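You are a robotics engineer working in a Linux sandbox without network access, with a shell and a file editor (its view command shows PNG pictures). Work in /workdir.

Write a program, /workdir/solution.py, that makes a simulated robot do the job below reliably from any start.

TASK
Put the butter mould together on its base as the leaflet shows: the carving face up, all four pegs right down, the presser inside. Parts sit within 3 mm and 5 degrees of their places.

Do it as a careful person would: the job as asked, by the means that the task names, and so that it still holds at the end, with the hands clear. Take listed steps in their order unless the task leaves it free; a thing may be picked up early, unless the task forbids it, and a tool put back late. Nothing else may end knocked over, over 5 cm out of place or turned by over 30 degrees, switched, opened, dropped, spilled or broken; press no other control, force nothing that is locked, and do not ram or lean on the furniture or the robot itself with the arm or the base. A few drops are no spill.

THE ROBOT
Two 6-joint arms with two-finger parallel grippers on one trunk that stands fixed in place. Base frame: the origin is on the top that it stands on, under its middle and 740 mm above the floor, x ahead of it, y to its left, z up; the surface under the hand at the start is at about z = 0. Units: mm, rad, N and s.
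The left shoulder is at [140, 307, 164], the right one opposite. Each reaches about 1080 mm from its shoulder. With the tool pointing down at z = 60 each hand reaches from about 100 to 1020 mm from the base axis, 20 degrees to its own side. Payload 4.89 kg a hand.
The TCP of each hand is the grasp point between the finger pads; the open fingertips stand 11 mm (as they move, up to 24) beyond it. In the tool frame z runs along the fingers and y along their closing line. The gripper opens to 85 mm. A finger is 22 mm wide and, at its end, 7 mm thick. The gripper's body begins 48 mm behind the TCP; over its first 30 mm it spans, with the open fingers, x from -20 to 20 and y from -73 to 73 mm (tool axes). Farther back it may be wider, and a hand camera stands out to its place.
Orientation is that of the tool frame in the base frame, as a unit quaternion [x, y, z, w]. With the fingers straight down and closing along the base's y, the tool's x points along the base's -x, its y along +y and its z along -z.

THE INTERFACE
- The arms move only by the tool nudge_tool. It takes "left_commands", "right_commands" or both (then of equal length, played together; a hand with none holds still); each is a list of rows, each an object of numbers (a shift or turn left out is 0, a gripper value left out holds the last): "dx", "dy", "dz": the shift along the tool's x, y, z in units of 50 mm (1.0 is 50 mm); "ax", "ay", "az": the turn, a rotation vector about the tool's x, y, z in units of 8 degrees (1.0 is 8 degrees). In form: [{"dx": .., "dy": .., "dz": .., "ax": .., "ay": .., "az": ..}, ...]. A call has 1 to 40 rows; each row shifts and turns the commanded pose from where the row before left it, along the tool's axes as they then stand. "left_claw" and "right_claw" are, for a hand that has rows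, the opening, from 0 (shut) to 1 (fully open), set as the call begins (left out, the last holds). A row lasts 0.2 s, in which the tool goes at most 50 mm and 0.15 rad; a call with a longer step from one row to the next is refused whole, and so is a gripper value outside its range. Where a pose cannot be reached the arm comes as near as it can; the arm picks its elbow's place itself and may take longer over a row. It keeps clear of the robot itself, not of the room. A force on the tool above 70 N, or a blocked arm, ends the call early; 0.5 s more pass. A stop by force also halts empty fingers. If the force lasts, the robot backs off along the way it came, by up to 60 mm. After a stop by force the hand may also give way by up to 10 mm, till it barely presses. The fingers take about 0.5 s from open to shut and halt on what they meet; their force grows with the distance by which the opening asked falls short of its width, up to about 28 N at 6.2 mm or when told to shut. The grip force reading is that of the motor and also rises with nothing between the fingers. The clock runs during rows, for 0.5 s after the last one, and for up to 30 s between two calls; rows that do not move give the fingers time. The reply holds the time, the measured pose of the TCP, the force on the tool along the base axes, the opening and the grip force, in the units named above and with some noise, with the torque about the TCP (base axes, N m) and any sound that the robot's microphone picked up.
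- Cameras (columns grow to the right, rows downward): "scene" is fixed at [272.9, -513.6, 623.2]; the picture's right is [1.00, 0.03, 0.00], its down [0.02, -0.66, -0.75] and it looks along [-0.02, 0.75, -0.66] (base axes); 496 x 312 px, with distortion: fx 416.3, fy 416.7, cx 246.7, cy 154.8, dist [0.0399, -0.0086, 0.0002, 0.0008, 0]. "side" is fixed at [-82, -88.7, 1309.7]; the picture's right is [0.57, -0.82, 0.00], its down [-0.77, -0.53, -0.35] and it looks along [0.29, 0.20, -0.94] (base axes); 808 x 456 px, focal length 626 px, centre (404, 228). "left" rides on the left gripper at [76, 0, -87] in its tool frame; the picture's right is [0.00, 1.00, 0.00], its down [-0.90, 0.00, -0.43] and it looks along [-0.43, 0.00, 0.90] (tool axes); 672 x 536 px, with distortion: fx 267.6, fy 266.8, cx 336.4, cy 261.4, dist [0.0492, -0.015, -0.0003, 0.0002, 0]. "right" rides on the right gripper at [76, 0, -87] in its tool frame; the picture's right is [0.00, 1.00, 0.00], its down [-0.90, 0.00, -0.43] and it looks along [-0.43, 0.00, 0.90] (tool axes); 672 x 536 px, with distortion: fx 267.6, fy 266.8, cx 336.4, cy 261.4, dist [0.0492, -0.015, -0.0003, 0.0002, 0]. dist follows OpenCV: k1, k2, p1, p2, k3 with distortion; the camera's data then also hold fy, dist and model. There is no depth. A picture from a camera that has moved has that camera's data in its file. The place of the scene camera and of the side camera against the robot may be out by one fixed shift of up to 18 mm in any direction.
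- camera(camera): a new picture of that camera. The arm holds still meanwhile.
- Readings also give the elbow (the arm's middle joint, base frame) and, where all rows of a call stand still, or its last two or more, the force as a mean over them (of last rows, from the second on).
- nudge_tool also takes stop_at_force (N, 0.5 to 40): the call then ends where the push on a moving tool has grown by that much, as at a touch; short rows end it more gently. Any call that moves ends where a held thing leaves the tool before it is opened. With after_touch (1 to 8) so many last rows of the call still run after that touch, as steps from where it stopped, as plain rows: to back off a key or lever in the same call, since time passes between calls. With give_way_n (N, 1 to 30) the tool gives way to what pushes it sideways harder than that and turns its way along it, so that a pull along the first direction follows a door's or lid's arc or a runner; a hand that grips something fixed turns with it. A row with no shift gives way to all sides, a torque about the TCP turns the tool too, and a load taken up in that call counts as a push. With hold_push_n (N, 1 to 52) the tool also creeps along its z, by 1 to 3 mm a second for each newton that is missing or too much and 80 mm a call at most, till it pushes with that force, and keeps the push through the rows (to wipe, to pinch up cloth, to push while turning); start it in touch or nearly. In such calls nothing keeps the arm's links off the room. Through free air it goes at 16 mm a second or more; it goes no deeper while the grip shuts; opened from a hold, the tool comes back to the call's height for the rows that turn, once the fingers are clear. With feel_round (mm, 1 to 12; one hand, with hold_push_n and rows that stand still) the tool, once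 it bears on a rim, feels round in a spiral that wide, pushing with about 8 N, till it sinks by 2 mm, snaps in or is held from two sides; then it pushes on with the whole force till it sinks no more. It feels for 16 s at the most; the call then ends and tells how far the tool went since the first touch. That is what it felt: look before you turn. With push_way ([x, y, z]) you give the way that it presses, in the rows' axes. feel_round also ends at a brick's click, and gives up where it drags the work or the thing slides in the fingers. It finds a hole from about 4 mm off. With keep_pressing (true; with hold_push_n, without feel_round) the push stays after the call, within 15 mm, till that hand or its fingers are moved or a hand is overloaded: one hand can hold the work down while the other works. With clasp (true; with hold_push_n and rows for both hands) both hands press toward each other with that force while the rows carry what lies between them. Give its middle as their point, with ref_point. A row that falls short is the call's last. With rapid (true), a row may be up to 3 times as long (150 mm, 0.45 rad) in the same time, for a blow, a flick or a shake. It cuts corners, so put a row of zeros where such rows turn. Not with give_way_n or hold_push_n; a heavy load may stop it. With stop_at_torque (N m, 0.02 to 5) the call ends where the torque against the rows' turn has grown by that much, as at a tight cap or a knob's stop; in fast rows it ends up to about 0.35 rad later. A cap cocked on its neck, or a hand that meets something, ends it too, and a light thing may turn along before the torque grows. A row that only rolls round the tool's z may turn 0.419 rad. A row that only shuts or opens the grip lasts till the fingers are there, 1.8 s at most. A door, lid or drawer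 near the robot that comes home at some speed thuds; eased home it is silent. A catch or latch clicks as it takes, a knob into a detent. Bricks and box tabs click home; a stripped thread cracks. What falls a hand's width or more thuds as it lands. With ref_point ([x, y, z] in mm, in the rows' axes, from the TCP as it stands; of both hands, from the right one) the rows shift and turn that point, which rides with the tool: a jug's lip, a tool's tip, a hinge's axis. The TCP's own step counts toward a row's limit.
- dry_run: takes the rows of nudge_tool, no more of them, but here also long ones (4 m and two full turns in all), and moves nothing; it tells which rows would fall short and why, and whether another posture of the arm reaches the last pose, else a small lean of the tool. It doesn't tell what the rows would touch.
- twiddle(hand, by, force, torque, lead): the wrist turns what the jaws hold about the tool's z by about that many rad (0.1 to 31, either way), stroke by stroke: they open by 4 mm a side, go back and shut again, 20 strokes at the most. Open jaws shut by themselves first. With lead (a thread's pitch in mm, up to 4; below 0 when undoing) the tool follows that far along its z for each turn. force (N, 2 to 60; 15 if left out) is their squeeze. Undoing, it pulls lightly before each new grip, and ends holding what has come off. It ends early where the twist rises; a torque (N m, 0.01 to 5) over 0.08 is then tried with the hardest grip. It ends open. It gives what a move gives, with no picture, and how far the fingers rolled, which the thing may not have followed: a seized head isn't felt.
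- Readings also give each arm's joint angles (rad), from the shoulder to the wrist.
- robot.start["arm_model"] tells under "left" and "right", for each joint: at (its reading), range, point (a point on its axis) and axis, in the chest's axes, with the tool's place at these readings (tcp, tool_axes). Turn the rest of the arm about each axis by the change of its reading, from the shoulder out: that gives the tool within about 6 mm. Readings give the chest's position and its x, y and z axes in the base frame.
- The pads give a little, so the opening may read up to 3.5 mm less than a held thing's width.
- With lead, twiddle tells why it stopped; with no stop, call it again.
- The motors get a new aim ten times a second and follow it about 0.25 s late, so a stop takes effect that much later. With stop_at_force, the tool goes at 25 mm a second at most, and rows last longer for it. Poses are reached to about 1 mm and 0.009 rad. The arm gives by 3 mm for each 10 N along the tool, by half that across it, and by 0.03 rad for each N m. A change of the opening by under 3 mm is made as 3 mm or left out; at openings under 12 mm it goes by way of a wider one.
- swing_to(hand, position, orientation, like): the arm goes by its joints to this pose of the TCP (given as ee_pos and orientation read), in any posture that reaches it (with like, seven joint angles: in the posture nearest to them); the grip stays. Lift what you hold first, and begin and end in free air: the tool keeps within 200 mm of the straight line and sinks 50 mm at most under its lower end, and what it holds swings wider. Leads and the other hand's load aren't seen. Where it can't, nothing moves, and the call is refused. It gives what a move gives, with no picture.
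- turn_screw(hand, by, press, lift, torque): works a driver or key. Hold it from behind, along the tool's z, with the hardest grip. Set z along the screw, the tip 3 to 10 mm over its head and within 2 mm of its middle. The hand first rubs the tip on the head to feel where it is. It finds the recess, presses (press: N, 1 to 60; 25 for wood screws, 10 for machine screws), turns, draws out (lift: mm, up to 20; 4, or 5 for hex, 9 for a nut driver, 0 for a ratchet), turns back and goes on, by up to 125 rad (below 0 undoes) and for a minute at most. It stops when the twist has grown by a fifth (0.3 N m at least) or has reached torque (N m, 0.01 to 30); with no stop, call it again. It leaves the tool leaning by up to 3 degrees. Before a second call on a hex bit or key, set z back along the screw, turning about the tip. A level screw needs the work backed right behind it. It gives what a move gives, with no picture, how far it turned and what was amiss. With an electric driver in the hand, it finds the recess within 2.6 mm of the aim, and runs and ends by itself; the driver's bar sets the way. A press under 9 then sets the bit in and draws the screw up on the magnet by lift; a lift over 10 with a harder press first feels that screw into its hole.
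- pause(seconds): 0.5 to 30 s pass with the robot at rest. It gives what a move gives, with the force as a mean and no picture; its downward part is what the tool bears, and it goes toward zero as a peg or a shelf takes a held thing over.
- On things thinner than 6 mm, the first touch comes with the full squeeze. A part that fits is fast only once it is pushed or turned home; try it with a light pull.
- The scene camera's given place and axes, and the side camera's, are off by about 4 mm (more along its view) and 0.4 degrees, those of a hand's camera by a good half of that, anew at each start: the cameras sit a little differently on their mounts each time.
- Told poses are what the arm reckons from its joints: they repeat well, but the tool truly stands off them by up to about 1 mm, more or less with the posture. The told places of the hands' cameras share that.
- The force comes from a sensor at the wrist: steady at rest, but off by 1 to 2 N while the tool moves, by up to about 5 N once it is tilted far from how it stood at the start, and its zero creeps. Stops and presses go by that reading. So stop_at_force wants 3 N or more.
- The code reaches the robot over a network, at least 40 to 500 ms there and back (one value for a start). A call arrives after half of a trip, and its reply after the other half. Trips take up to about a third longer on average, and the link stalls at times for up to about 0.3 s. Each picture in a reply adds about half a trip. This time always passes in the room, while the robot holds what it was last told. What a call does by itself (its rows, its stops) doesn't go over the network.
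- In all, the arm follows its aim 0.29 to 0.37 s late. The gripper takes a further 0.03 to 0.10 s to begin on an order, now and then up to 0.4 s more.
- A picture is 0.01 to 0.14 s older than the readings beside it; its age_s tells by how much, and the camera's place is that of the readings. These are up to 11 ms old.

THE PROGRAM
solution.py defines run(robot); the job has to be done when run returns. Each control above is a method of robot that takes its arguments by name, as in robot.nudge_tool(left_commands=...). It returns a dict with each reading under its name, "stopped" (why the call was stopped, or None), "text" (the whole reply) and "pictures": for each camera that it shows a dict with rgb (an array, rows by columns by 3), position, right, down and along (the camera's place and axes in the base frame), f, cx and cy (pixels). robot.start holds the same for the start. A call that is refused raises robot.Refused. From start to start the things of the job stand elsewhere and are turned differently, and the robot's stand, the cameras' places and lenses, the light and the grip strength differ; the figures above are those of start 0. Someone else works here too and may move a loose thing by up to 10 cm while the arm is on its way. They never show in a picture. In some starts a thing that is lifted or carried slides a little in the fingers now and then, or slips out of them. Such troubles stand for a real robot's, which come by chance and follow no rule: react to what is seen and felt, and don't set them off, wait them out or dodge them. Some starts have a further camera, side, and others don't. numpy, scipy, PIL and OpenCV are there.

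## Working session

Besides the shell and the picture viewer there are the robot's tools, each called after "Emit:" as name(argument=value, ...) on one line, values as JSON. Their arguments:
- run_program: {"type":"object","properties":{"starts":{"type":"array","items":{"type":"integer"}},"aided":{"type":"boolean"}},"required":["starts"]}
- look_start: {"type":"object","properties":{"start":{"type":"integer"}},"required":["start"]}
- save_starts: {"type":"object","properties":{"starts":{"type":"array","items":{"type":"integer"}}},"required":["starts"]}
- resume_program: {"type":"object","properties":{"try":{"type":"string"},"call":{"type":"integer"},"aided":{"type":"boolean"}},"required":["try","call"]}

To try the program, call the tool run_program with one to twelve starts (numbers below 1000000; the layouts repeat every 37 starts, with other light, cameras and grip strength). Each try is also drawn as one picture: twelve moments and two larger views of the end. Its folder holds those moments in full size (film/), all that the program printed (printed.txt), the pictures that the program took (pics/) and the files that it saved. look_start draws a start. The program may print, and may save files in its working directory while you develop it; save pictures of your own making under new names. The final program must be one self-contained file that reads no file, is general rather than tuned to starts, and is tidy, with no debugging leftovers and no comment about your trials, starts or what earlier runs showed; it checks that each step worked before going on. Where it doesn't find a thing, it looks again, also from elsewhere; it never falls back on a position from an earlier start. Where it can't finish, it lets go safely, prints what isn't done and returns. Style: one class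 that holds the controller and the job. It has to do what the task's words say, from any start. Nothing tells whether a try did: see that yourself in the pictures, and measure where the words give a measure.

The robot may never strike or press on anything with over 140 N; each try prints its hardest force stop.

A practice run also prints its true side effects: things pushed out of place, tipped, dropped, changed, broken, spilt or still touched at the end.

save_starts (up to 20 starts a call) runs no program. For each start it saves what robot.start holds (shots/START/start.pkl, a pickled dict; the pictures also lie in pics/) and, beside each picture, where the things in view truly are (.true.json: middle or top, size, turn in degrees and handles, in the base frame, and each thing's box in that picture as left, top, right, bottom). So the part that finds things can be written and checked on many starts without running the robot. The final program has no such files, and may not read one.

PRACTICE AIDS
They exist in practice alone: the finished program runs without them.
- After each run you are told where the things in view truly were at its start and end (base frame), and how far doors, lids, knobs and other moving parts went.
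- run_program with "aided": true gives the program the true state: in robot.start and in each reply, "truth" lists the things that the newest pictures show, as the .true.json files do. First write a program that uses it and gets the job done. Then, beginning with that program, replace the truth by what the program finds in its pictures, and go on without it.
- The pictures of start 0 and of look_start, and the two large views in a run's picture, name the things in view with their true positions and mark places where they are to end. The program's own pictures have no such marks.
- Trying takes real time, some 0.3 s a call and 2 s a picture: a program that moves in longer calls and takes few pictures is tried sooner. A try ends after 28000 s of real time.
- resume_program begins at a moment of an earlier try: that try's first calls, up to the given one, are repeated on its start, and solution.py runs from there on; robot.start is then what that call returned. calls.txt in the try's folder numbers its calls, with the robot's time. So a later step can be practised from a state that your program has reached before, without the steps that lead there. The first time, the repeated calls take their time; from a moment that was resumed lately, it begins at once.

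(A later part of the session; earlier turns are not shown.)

View /workdir/a.jpg

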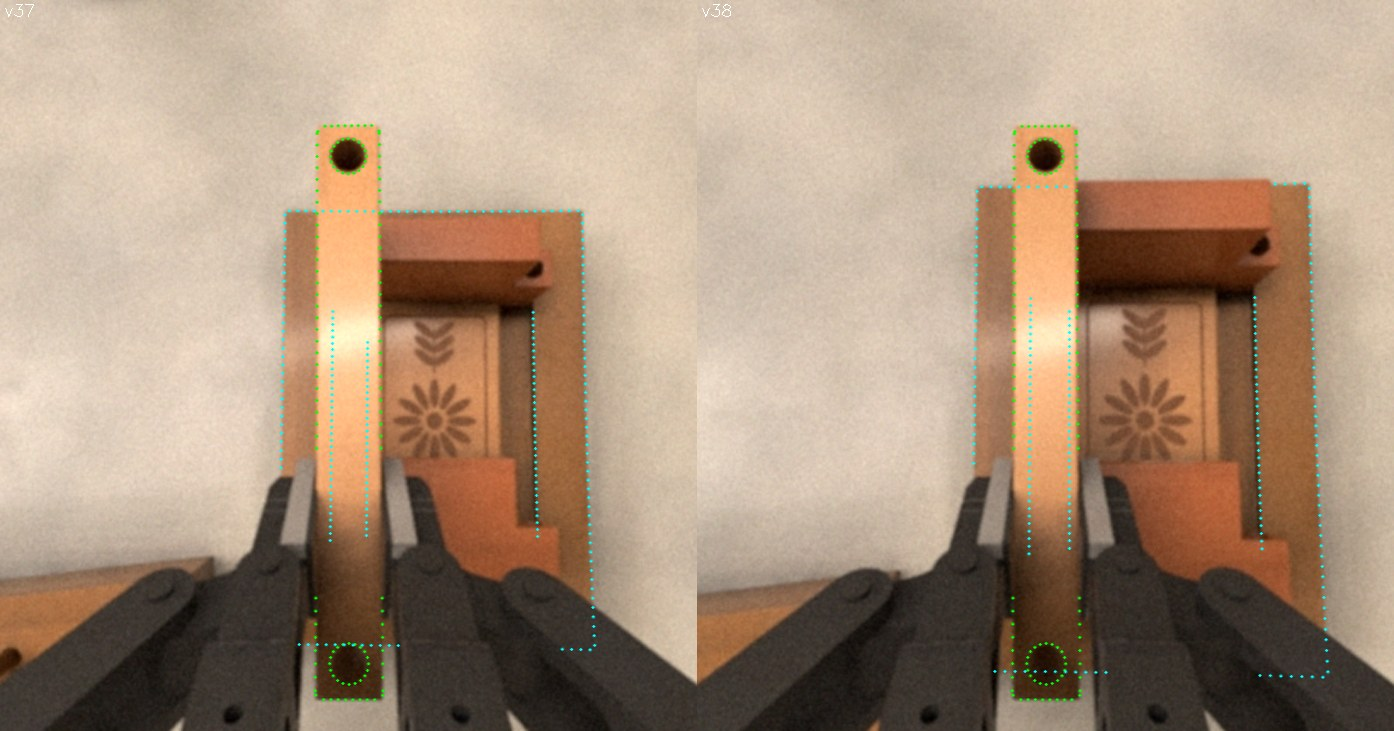

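```bash
cd /workdir; wc -l src/*.py; cat build.sh; cat src/a_geometry.py src/b_parts.py
```

```text
   89 src/a_geometry.py
  205 src/b_parts.py
  205 src/c_arms.py
  213 src/d_vision.py
  106 src/e_search.py
  148 src/e_zgrasps.py
  197 src/f_motion.py
  200 src/g_seeing.py
  262 src/h_job.py
 1625 total
#!/bin/bash
# usage: build.sh [hook]
cd /workdir
cat src/[a-e]_*.py > dev/core.py
cat src/[a-z]_*.py > dev/full.py
if [ -n "$1" ]; then cat dev/full.py dev/hook_$1.py > solution.py; else cp dev/full.py solution.py; fi
python -c "import ast;ast.parse(open('solution.py').read())"
python dev/lint.py dev/full.py
"""Puts the butter mould together on its base: plate, end boards, side boards, pegs, presser.

Lengths are in mm and angles in rad. Poses are 4 x 4 matrices in the robot's base frame unless
said otherwise. A part's own frame has x along its length, z up and its origin under its middle.
"""
import functools
import itertools
from types import SimpleNamespace as Record

import cv2
import numpy as np
from scipy.ndimage import gaussian_filter1d
from scipy.sparse.csgraph import dijkstra
from scipy.spatial.transform import Rotation

inv = np.linalg.inv
norm = np.linalg.norm
UP = np.array([0.0, 0.0, 1.0])
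SIGNS = (1, -1)


# ---------------------------------------------------------------------------------------------
# Poses

def make_pose(position=(0, 0, 0), turn=(0, 0, 0)):
    """The pose with this position and this rotation vector."""
    pose = np.eye(4)
    pose[:3, :3] = Rotation.from_rotvec(turn).as_matrix()
    pose[:3, 3] = position
    return pose


def flat_pose(x, y, z=0.0, yaw=0.0):
    return make_pose((x, y, z), (0, 0, yaw))


def tool_down(x, y, z, yaw=0.0, pitch=0.0):
    """A tool pose with the fingers down; the hand's camera looks a little toward yaw."""
    return flat_pose(x, y, z, yaw) @ make_pose(turn=(0, np.pi + pitch, 0))


def raised(pose, height):
    return flat_pose(0, 0, height) @ pose


def backed(tool, distance):
    return tool @ flat_pose(0, 0, -distance)


def tilt(tool):
    """The angle by which the fingers point away from straight down."""
    return np.arccos(np.clip(-tool[2, 2], -1, 1))


def carry(pose, points):
    """Points given in the frame of the pose, in the frame around it."""
    return points @ pose[:3, :3].T + pose[:3, 3]


def turn_of(pose):
    return Rotation.from_matrix(pose[:3, :3]).as_rotvec()


def yaw_of(pose):
    return np.arctan2(pose[1, 0], pose[0, 0])


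def gap_between(a, b):
    """The distance and the angle between two poses."""
    return norm(a[:3, 3] - b[:3, 3]), norm(turn_of(inv(a) @ b))


def blend(a, b, share):
    """The pose that lies this share of the way from a to b."""
    pose = a @ make_pose(turn=share * turn_of(inv(a) @ b))
    pose[:3, 3] = a[:3, 3] + share * (b[:3, 3] - a[:3, 3])
    return pose


def straight(a, b, step):
    """Poses on the straight way from a to b, at most a step apart, without a itself."""
    length, angle = gap_between(a, b)
    count = max(1, int(np.ceil(max(length, 350 * angle) / step)))
    return [blend(a, b, (i + 1) / count) for i in range(count)]


def grid(*axes):
    return np.array(list(itertools.product(*axes)), float)


# ---------------------------------------------------------------------------------------------
# The things on the table: solid boxes for clearance and hiding, edges for measuring

def box(x, y, z):
    """A box given by three ranges; a single number stands for plus and minus that."""
    low, high = np.array([(-r, r) if np.isscalar(r) else r for r in (x, y, z)], float).T
    return make_pose((low + high) / 2), (high - low) / 2


def line(a, b, spacing=3.0):
    """Rows of point and direction along a straight edge."""
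    a, b = np.array(a, float), np.array(b, float)
    length = norm(b - a)
    count = max(2, int(length / spacing))
    shares = np.linspace(2, length - 2, count) / length
    return np.c_[a + shares[:, None] * (b - a), np.tile((b - a) / length, (count, 1))]


def rim(half_x, half_y, z, spacing=3.0):
    corners = [(half_x, half_y, z), (-half_x, half_y, z), (-half_x, -half_y, z), (half_x, -half_y, z)]
    return np.vstack([line(corners[i - 1], corners[i], spacing) for i in range(4)])


def circle(x, y, z, radius, count=20):
    angles = np.arange(count) * 2 * np.pi / count
    cos, sin, zero = np.cos(angles), np.sin(angles), np.zeros(count)
    return np.c_[x + radius * cos, y + radius * sin, z + zero, -sin, cos, zero]


def flank(radius, low, high):
    """Rows of radius, height and the normal's slope along the side of a turned shape."""
    return grid([radius], np.arange(low, high, 2.0), [0])


def rounding(radius, height, size, sign):
    """The same for a rounded upper (+1) or lower (-1) corner of a turned shape."""
    slopes = np.radians(np.arange(2, 60, 2.0)) * sign
    return np.c_[radius - size * (1 - np.cos(slopes)), height + size * (np.sin(slopes) - sign), slopes]


def post(radius, low, high):
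    """Two crossed boxes that nearly fill a cylinder."""
    pose, half = box(0.7 * radius, 0.7 * radius, (low, high))
    return [(pose, half), (pose @ flat_pose(0, 0, 0, np.pi / 4), half)]


def petal_edges():
    sides = np.vstack([line((8.5, y, 14), (16.5, y, 14)) for y in (2.25, -2.25)])
    turns = [flat_pose(0, 0, 0, angle) for angle in np.arange(12) * np.pi / 6]
    return np.vstack([np.c_[carry(turn, sides[:, :3]), carry(turn, sides[:, 3:])] for turn in turns])


def slab_edges(half_x, half_y, low, high, spacing=3.0):
    posts = [line((x, y, low), (x, y, high)) for x, y in grid((half_x, -half_x), (half_y, -half_y))]
    return np.vstack([rim(half_x, half_y, low, spacing), rim(half_x, half_y, high, spacing), *posts])


def board_edges(half_profile):
    profile = half_profile + [(-x, z) for x, z in reversed(half_profile)]
    edges = []
    for (x0, z0), (x1, z1) in zip(profile, profile[1:] + profile[:1]):
        edges += [line((x0, y, z0), (x1, y, z1)) for y in (8, -8)] + [line((x0, -8, z0), (x0, 8, z0), 2)]
    return np.vstack(edges)


def frame_boxes(inner_x, inner_y, height):
    """The base's material round a recess."""
    return ([box(x, 70, (0, height)) for x in ((inner_x, 100), (-100, -inner_x))]
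            + [box(100, y, (0, height)) for y in ((inner_y, 70), (-70, -inner_y))])


def pinch(width, closing, height, slides=(0,), depths=(6, 3, 0, -3)):
    """Two opposite faces to take a part by: their distance, the turns that lay the fingers' closing
    line across them, the places on them, and how far beyond such a place the fingertips may stand."""
    return Record(width=width, closing=closing, height=height, slides=slides, depths=depths)


ACROSS = [flat_pose(0, 0, 0, yaw) for yaw in (0, np.pi)]
ALONG = [flat_pose(0, 0, 0, sign * np.pi / 2) for sign in SIGNS]
AROUND = [flat_pose(0, 0, 0, yaw) for yaw in np.arange(12) * np.pi / 6]
UPRIGHT = [make_pose(turn=(sign * np.pi / 2, 0, 0)) for sign in SIGNS]

POCKET_Z, SEAT_Z, BOARD_HEIGHT, PEG_SHAFT = 18.0, 22.0, 55.0, 65.0
HOLE_RADIUS = 4.6
HOLES = grid((63, -63), (38, -38))
BLOCK_HOLES = [flat_pose(x, 0, 8) for x in (-75, -25, 25, 75)]
LEAFLET_LEAN = make_pose(turn=(-np.radians(28), 0, 0))

# foot: half of the underside's size; rolls: the turns about x, in degrees, in which it can rest;
# slack: how far above its seat a seated part may be measured
KINDS = {
    "base": Record(
        height=26, rolls=[0],
        boxes=[box(100, 70, (0, POCKET_Z)), *frame_boxes(71.8, 46.8, 26), *frame_boxes(55.2, 30.2, SEAT_Z)],
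        edges=np.vstack([slab_edges(100, 70, 0, 26, 4), rim(71.8, 46.8, 26), rim(55.2, 30.2, SEAT_Z),
                         *(circle(x, y, SEAT_Z, HOLE_RADIUS) for x, y in HOLES)])),
    "plate": Record(
        height=14, foot=(54.5, 29.5), rolls=[0, 180, 90], slack=1.8,
        pinches=[pinch(59, ACROSS, 11.5, (0, 15, -15, 30, -30)), pinch(14, UPRIGHT, 7, (35, -35), [6])],
        boxes=[box(54.3, 29.3, (0.4, 13.6))],
        edges=np.vstack([slab_edges(54.3, 29.3, 0.4, 13.6), petal_edges()])),
    "end board": Record(
        height=BOARD_HEIGHT, foot=(46, 8), rolls=[0, 90, 180], slack=2.2,
        pinches=[pinch(16, ACROSS, 38, (0, 15, -15), [6]), pinch(59, ALONG, 42),
                 pinch(55, UPRIGHT, 27.5, (0, 20, -20)), pinch(16, ACROSS, 17, (0, 30, -30), [6])],
        boxes=[box(46, 8, (0, 27.3)), box(29.5, 8, (0, BOARD_HEIGHT))],
        edges=np.vstack([board_edges([(46, 0), (46, 27.3), (29.5, 27.3), (29.5, BOARD_HEIGHT)]),
                         *(circle(x, 0, 27.3, HOLE_RADIUS) for x in (38, -38))])),
    "side board": Record(
        height=BOARD_HEIGHT, foot=(54.5, 8), rolls=[0, 90, 180], slack=2.2,
        pinches=[pinch(16, ACROSS, 38, (0, 10, -10, 25, -25, 40, -40), [6]),
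                 pinch(55, UPRIGHT, 27.5, (0, 20, -20, 35, -35)), pinch(16, ACROSS, 17, (0, 35, -35), [6])],
        boxes=[box(54.5, 8, (0, BOARD_HEIGHT)), box(71, 8, (27.7, BOARD_HEIGHT))],
        edges=np.vstack([board_edges([(54.5, 0), (54.5, 27.7), (71, 27.7), (71, BOARD_HEIGHT)]),
                         *(circle(x, 0, BOARD_HEIGHT, HOLE_RADIUS) for x in (63, -63))])),
    "peg": Record(
        height=81, foot=(0, 0), rolls=[87], slack=4.5,
        pinches=[pinch(15, AROUND, 74, depths=(6, 3)), pinch(8, AROUND, 28, depths=(6, 3))],
        boxes=post(4, 0, PEG_SHAFT) + post(7.5, PEG_SHAFT, 80),
        edges=circle(0, 0, 0.3, 3.8, 36),
        turned=np.vstack([flank(4, 2, PEG_SHAFT), flank(7.5, PEG_SHAFT + 1, 77),
                          rounding(7.5, PEG_SHAFT, 0.5, -1), rounding(7.5, 81, 3.3, 1)])),
    "presser": Record(
        height=84, foot=(54, 29), rolls=[0, 101], slack=3.0,
        pinches=[pinch(32, AROUND, 66, depths=[6]), pinch(18, AROUND, 32, depths=[6]),
                 pinch(12, UPRIGHT, 6, (35, -35), [6])],
        boxes=[box(53.8, 28.8, (0.4, 11.6))] + post(9, 12, 60) + post(16, 60, 82),
        edges=slab_edges(53.8, 28.8, 0.4, 11.6),
        turned=np.vstack([flank(9, 24, 56), flank(16, 64, 78), rounding(16, 84, 6, 1)])),
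    "peg block": Record(height=36, rolls=[0], boxes=[box(100, 25, (0, 36))], edges=slab_edges(100, 25, 0, 36, 4)),
    "carving": Record(height=14, boxes=[], edges=petal_edges()),
    "leaflet": Record(
        boxes=[(LEAFLET_LEAN @ make_pose((0, 25, 149)), np.array([210, 25, 149.0])),
               box(210, (50, 195), (0, 100)), box(210, (135, 195), (0, 265))]),
    "open fingers": Record(
        boxes=[],
        edges=np.vstack([edge for y in (42.5, -42.5) for edge in (
            line((-10.5, y, 4), (-10.5, y, -10), 2), line((9, y, 10.4), (-9, y, 10.4), 2),
            line((11, y, 7.35), (11, 1.19 * y, 7.35), 1))])),
}


def solid_of(things):
    """The boxes of these things in the base frame."""
    return [(thing.pose @ pose, half) for thing in things for pose, half in KINDS[thing.kind].boxes]


def box_distance(points, boxes):
    """How far each point is outside the nearest box (negative inside)."""
    to_box = inv(np.array([pose for pose, _ in boxes]))
    halves = np.array([half for _, half in boxes])
    x, y, z = (np.abs(points @ to_box[:, i, :3].T + to_box[:, i, 3]) - halves[:, i] for i in range(3))
    outside = np.sqrt(np.maximum(x, 0) ** 2 + np.maximum(y, 0) ** 2 + np.maximum(z, 0) ** 2)
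    return (outside + np.minimum(np.maximum(np.maximum(x, y), z), 0)).min(-1)


def part_balls(kind, pose):
    """Rows of centre and radius that outline a part at this pose."""
    shape = KINDS[kind]
    balls = [(*point, 0) for point in shape.edges[::5, :3]]
    balls += [(0, 0, height, radius) for radius, height, slope in getattr(shape, "turned", [])[::3] if not slope]
    return placed(pose, np.array(balls))


def placed(pose, balls):
    return np.c_[carry(pose, balls[:, :3]), balls[:, 3]]


def bottom(balls):
    return (balls[:, 2] - balls[:, 3]).min()


def middle(thing):
    return carry(thing.pose, KINDS[thing.kind].height / 2 * UP)


def resting(kind, turn):
    """The pose of a thing that is turned so and touches the table, its middle over the origin."""
    pose = make_pose(turn=turn) @ flat_pose(0, 0, -KINDS[kind].height / 2)
    return raised(pose, -bottom(part_balls(kind, pose)))


def alike(kind):
    """The turns of a thing that leave it looking the same."""
    return AROUND if kind == "peg" else ACROSS


def seats(kind):
    """Where the leaflet puts parts of this kind, in the frame of the mould's base."""
    return {
        "plate": [flat_pose(0, 0, POCKET_Z)],
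        "end board": [flat_pose(63 * sign, 0, SEAT_Z, np.pi / 2) for sign in SIGNS],
        "side board": [flat_pose(0, 38 * sign, SEAT_Z) for sign in SIGNS],
        "peg": [flat_pose(x, y, SEAT_Z + BOARD_HEIGHT - PEG_SHAFT) for x, y in HOLES],
        "presser": [flat_pose(0, 0, POCKET_Z + KINDS["plate"].height)],
    }[kind]



def misfit(kind, seat, pose):
    """How far a part's ends are beside their places, how high its highest corner is, and its lean."""
    offset, foot = inv(seat) @ pose, KINDS[kind].foot
    return (norm(offset[:2, 3]) + foot[0] * abs(offset[1, 0]), offset[2, 3] + np.abs(offset[2, :2]) @ foot,
            np.arccos(min(offset[2, 2], 1)))
```

```bash
cd /workdir; cat src/h_job.py
```

```text
    # Handling parts

    def clear_hands(self):
        """Frees an empty hand from whatever it is at, then lifts both to cruising height."""
        for hand in HANDS:
            near_other = body_gap(hand, self.joints(hand), self.joints(OTHER[hand]), self.balls(hand)) < -10
            low = bottom(placed(self.aim[hand], self.balls(hand))) < CRUISE_HEIGHT - 5
            if not self.load[hand] and (low or near_other):
                if self.opening(hand) > 2.5:
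                    self.set_fingers(hand, self.opening(hand) + 4)
                self.go(hand, backed(self.aim[hand], HANDOVER_STAND_OFF if near_other else STAND_OFF), step=10)
        for hand in HANDS:
            self.rise(hand)

    def close_on(self, hand, part, grasp):
        """Goes the last stretch to a grasp by feel and shuts the fingers on the part."""
        goal = part.pose @ grasp.tool
        self.go(hand, backed(goal, STAND_OFF - 6))
        if not self.grope(hand, goal, 2.5):
            if gap_between(self.tool(hand), goal)[0] > 3:
                raise RuntimeError(f"the fingers met something at the {part.kind}")
            self.go(hand, backed(self.aim[hand], 1.5))
        self.set_fingers(hand, 0)
        if not -4 < self.opening(hand) - grasp.width < 2.5:
            raise RuntimeError(f"the fingers missed the {part.kind}")
        offset = inv(self.tool(hand)) @ goal
        offset[1, 3] = 0
        part.grasp, part.grip, part.seat, part.tries = grasp, offset @ inv(grasp.tool), None, 0

    def take(self, hand, part, grasp):
        self.focus = middle(part)
        self.go_to(hand, lift_path(part.kind, part.pose, grasp) + reach_path(part.pose @ grasp.tool))
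        self.set_fingers(hand, grasp.width + FINGER_ROOM)
        view = self.look(hand)
        self.check_neighbours(view, part)
        self.measure(view, part)
        self.go(hand, backed(part.pose @ grasp.tool, STAND_OFF))
        self.measure(self.look(hand), part)
        self.close_on(hand, part, grasp)
        self.load[hand] = part
        self.measure_load(hand, GRIPPED, [])
        self.go(hand, *lift_path(part.kind, part.pose, Record(tool=inv(part.grip), width=grasp.width))[1:])

    def hover(self, hand, pose):
        """Carries the load to cruising height over this pose; gives the tool's way down from there."""
        part = self.load[hand]
        self.focus = pose[:3, 3]
        path = lift_path(part.kind, pose, part.grasp)
        self.go_to(hand, reach_path(path[0]) + path)
        return path[::-1]

    def let_go(self, hand):
        """Opens the fingers and backs them off; gives a picture from there."""
        part, self.load[hand] = self.load[hand], None
        part.pose = self.tool(hand) @ part.grip
        self.set_fingers(hand, part.grasp.width + 7)
        self.go(hand, backed(self.aim[hand], STAND_OFF), step=10)
        return self.look(hand)

    def sight(self, hand, seat, touched=False):
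        """Measures the load and the mould in one picture. Gives the pose at which the part is
        to end, and how far above that its highest corner is."""
        part = self.load[hand]
        view = self.measure_load(hand, HELD, SLIDES + TURNS if touched and part.kind != "peg" else SLIDES)
        self.measure(view, self.base)
        target = self.base.pose @ seat
        height = misfit(part.kind, target, part.pose)[1]
        if part.kind == "peg" and height > 30:
            boards = [board for board in self.seated() if board.kind == "side board"]
            board = min(boards, key=lambda board: gap_between(board.pose, target)[0])
            fit = fit_thing([view], board.kind, board.pose, self.standing(board),
                            spreads=SEATED / [2, 2, 4, 6, 6, 3], reaches=NARROW)
            holes = carry(fit.pose if fit.agreement > 0.4 else board.pose, grid((63, -63), [0], [BOARD_HEIGHT]))
            target[:2, 3] = holes[norm(holes - target[:3, 3], axis=1).argmin(), :2]
        return target, height

    def enter(self, hand, target, height, inward):
        """One try at feeding the load into its place from this height; it ends where the way down is blocked.
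        Each try leads with another corner and aims a little farther out on a spiral."""
        part = self.load[hand]
        corner = np.array([(-1) ** part.tries, inward or (-1) ** (part.tries // 2)])
        shift = 0.4 * np.sqrt(max(part.tries - 1, 0)) * np.array([np.cos(2.4 * part.tries), np.sin(2.4 * part.tries)])
        part.tries += 1
        points = np.array([*ENTRIES[part.kind], HOME], float)
        points = points[max(0, np.sum(points[:, 2] > height + 4) - 1):]
        for (x, y, z, pitch, roll), before in zip(points, [height, *points[:, 2]]):
            pose = make_pose((*(corner * (x, y) + shift), z), np.radians((-corner[1] * roll, corner[0] * pitch, 0)))
            if not self.grope(hand, target @ pose @ inv(part.grip), 2.5 if abs(z - before) > 10 else 1.0) and z < before:
                return

    def put(self, hand, place):
        """Seats the load in this place on the base."""
        part, seat = self.load[hand], inv(self.base.pose) @ place
        self.hover(hand, place)
        target = self.sight(hand, seat)[0]
        self.go(hand, raised(target, ENTRIES[part.kind][0][2] + 12) @ inv(part.grip), step=15)
        inward = np.sign(inv(seat)[1, 3]) if part.kind.endswith("board") else 0
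        for attempt in range(TRIES):
            target, height = self.sight(hand, seat, attempt > 0)
            if height < KINDS[part.kind].slack * (1 + part.tries / 30):
                break
            self.enter(hand, target, height, inward)
        else:
            raise RuntimeError(f"the {part.kind} doesn't go into its place")
        if part.kind == "end board":
            self.go(hand, self.aim[hand] @ part.grip @ flat_pose(0, -0.5 * inward, 0.3) @ inv(part.grip))
        view = self.let_go(hand)
        part.seat = seat
        self.move_base(self.base.pose)
        self.measure(view, self.base)
        fit = self.refit([view], part)
        if fit.agreement > 0.5:
            part.pose = fit.pose
            self.note_seat(part)
        if part.seat is None or fit.agreement < 0.55:
            raise RuntimeError(f"the {part.kind} isn't seen to sit right")
        self.rise(hand)

    def set_down(self, hand, pose):
        part = self.load[hand]
        self.hover(hand, pose)
        self.measure_load(hand)
        self.go(hand, raised(pose, 15) @ inv(part.grip), step=15)
        self.grope(hand, raised(pose, -5) @ inv(part.grip), 1.0, 3.5)
        view = self.let_go(hand)
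        part.pose = pose
        self.measure(view, part)
        self.rise(hand)

    def hand_over(self, giver, grasp, pose):
        part, taker = self.load[giver], OTHER[giver]
        self.focus = pose[:3, 3]
        self.go_to(giver, [pose @ part.grasp.tool])
        self.set_fingers(taker, grasp.width + HANDOVER_ROOM)
        self.go_to(taker, [backed(pose @ grasp.tool, HANDOVER_STAND_OFF)])
        self.measure_load(giver)
        width = part.grasp.width
        self.close_on(taker, part, grasp)
        self.load = {taker: part, giver: None}
        self.set_fingers(giver, width + HANDOVER_ROOM)
        self.go(giver, backed(self.aim[giver], HANDOVER_STAND_OFF), step=15)
        self.measure_load(taker, GRIPPED)

    # The job

    def free_spots(self, part):
        """Roomy places on the table, the ones nearest to the base first."""
        spots = grid(np.arange(180, 381, 50), np.arange(-250, 301, 50), [20])
        room = np.minimum(box_distance(spots, self.obstacles(part)[1:]), 110)
        costs = norm(spots - self.base.pose[:3, 3], axis=1) - 10 * room
        return [spots[i, :2] for i in np.argsort(costs)[:6] if room[i] > min(80, room.max() - 1)]

    def plan_move(self, part, pose, places):
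        """The hand and grasp with which a part gets from this pose straight to one of the places, or None."""
        boxes = self.obstacles(part)
        return best_take(part.kind, pose, {hand: self.joints(hand) for hand in HANDS}, boxes,
                         lambda hand, grasp, start, limit: best_leave(hand, part.kind, grasp, start, places, boxes, limit))

    def plan_handover(self, part):
        boxes, spots = self.obstacles(part), self.free_spots(part)
        return best_take(part.kind, part.pose, {hand: self.joints(hand) for hand in HANDS}, boxes,
                         lambda hand, grasp, _, limit: best_handover(hand, part.kind, grasp, spots, boxes, limit))

    def relays(self, part):
        """Upright poses on the table from which a part can be taken to its place."""
        if 0 not in KINDS[part.kind].rolls:
            return []
        poses = [flat_pose(*spot, 0, yaw) for spot in self.free_spots(part) for yaw in np.arange(4) * np.pi / 4]
        places = self.free_seats(part.kind, part)
        return list(itertools.islice((pose for pose in poses if self.plan_move(part, pose, places)), 6))

    def fetch(self, kind):
        """Picks up a part of this kind so that it can be seated, stood up elsewhere or handed over.
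        A side board that already lies over its place is taken out first."""
        parts = sorted(self.standing(), key=lambda part: gap_between(part.pose, self.base.pose)[0])
        covers = [part for part in parts if part.kind == "side board" and part.pose[2, 3] > SEAT_Z - 3 and kind in ORDER[:2]]
        wanted = covers or [part for part in parts if part.kind == kind and part.seat is None]
        for part in wanted:
            plan = (self.plan_move(part, part.pose, [] if covers else self.free_seats(kind))
                    or self.plan_move(part, part.pose, self.relays(part)) or self.plan_handover(part))
            if plan:
                return self.take(plan.hand, part, plan.grasp)
        self.focus = middle(wanted[0]) if wanted else None
        raise RuntimeError(f"no {kind} can be reached" if wanted else f"no {kind} is in sight")

    def deliver(self, hand, kind):
        """Seats the load if it is next and the grasp allows it; else stands it up or hands it over."""
        part, boxes = self.load[hand], self.obstacles()

        def leave(places):
            return best_leave(hand, part.kind, part.grasp, self.joints(hand), places, boxes)

        if part.kind == kind and (plan := leave(self.free_seats(kind))):
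            self.put(hand, plan.pose)
        elif plan := leave(self.relays(part)):
            self.set_down(hand, plan.pose)
        elif part.kind == kind and (plan := best_handover(hand, kind, part.grasp, self.free_spots(part), boxes)):
            self.hand_over(hand, plan.grasp, plan.pose)
        else:
            self.lay_down(hand)

    def lay_down(self, hand):
        """Lowers the load, however it is held, till it touches the table at a free spot, and lets go of it."""
        part = self.load[hand]
        level = np.array(self.aim[hand])
        level[:2, 3] = 0
        for spot, yaw in itertools.product(self.free_spots(part), np.arange(4) * np.pi / 2):
            top = flat_pose(*spot, 0, yaw) @ level
            low = raised(top, -bottom(placed(top, self.balls(hand))))
            if self.travel(hand, [low, raised(low, CRUISE_HEIGHT)]):
                break
        self.grope(hand, raised(self.aim[hand], -bottom(placed(self.aim[hand], self.balls(hand))) - 5), 3)
        self.let_go(hand)
        self.focus = middle(part)
        raise RuntimeError(f"the {part.kind} had to be put down")

    def undone(self):
        """The kinds of which parts aren't in their places yet, in the leaflet's order."""
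        return [kind for kind in ORDER if any(part.kind == kind and part.seat is None for part in self.things)]

    def build(self):
        troubles, doubtful, inspected = 0, True, False
        for _ in range(MOST_STEPS):
            holders = [hand for hand in HANDS if self.load[hand]]
            try:
                if doubtful:
                    self.review()
                    doubtful, inspected = False, not self.undone()
                elif holders:
                    self.deliver(holders[0], self.undone()[0])
                elif self.undone():
                    self.fetch(self.undone()[0])
                elif inspected:
                    break
                else:
                    self.focus, doubtful = middle(self.base), True
            except (RuntimeError, self.robot.Refused) as trouble:
                print(trouble)
                troubles, doubtful = troubles + 1, True
                if troubles > MOST_TROUBLES:
                    break

    def finish(self):
        """Puts down what is still held, moves the arms out of the way and reports."""
        for action, hand in itertools.product(("clear", "lay", "park"), HANDS):
            try:
                if action == "clear":
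                    self.clear_hands()
                elif action == "lay" and self.load[hand]:
                    self.lay_down(hand)
                elif action == "park" and not self.load[hand]:
                    self.park(hand)
            except (RuntimeError, self.robot.Refused) as trouble:
                print(trouble)
        print("Not in place: " + ", ".join(self.undone()) if self.undone() else "The mould is put together.")


def run(robot):
    builder = MouldBuilder(robot)
    builder.build()
    builder.finish()
```

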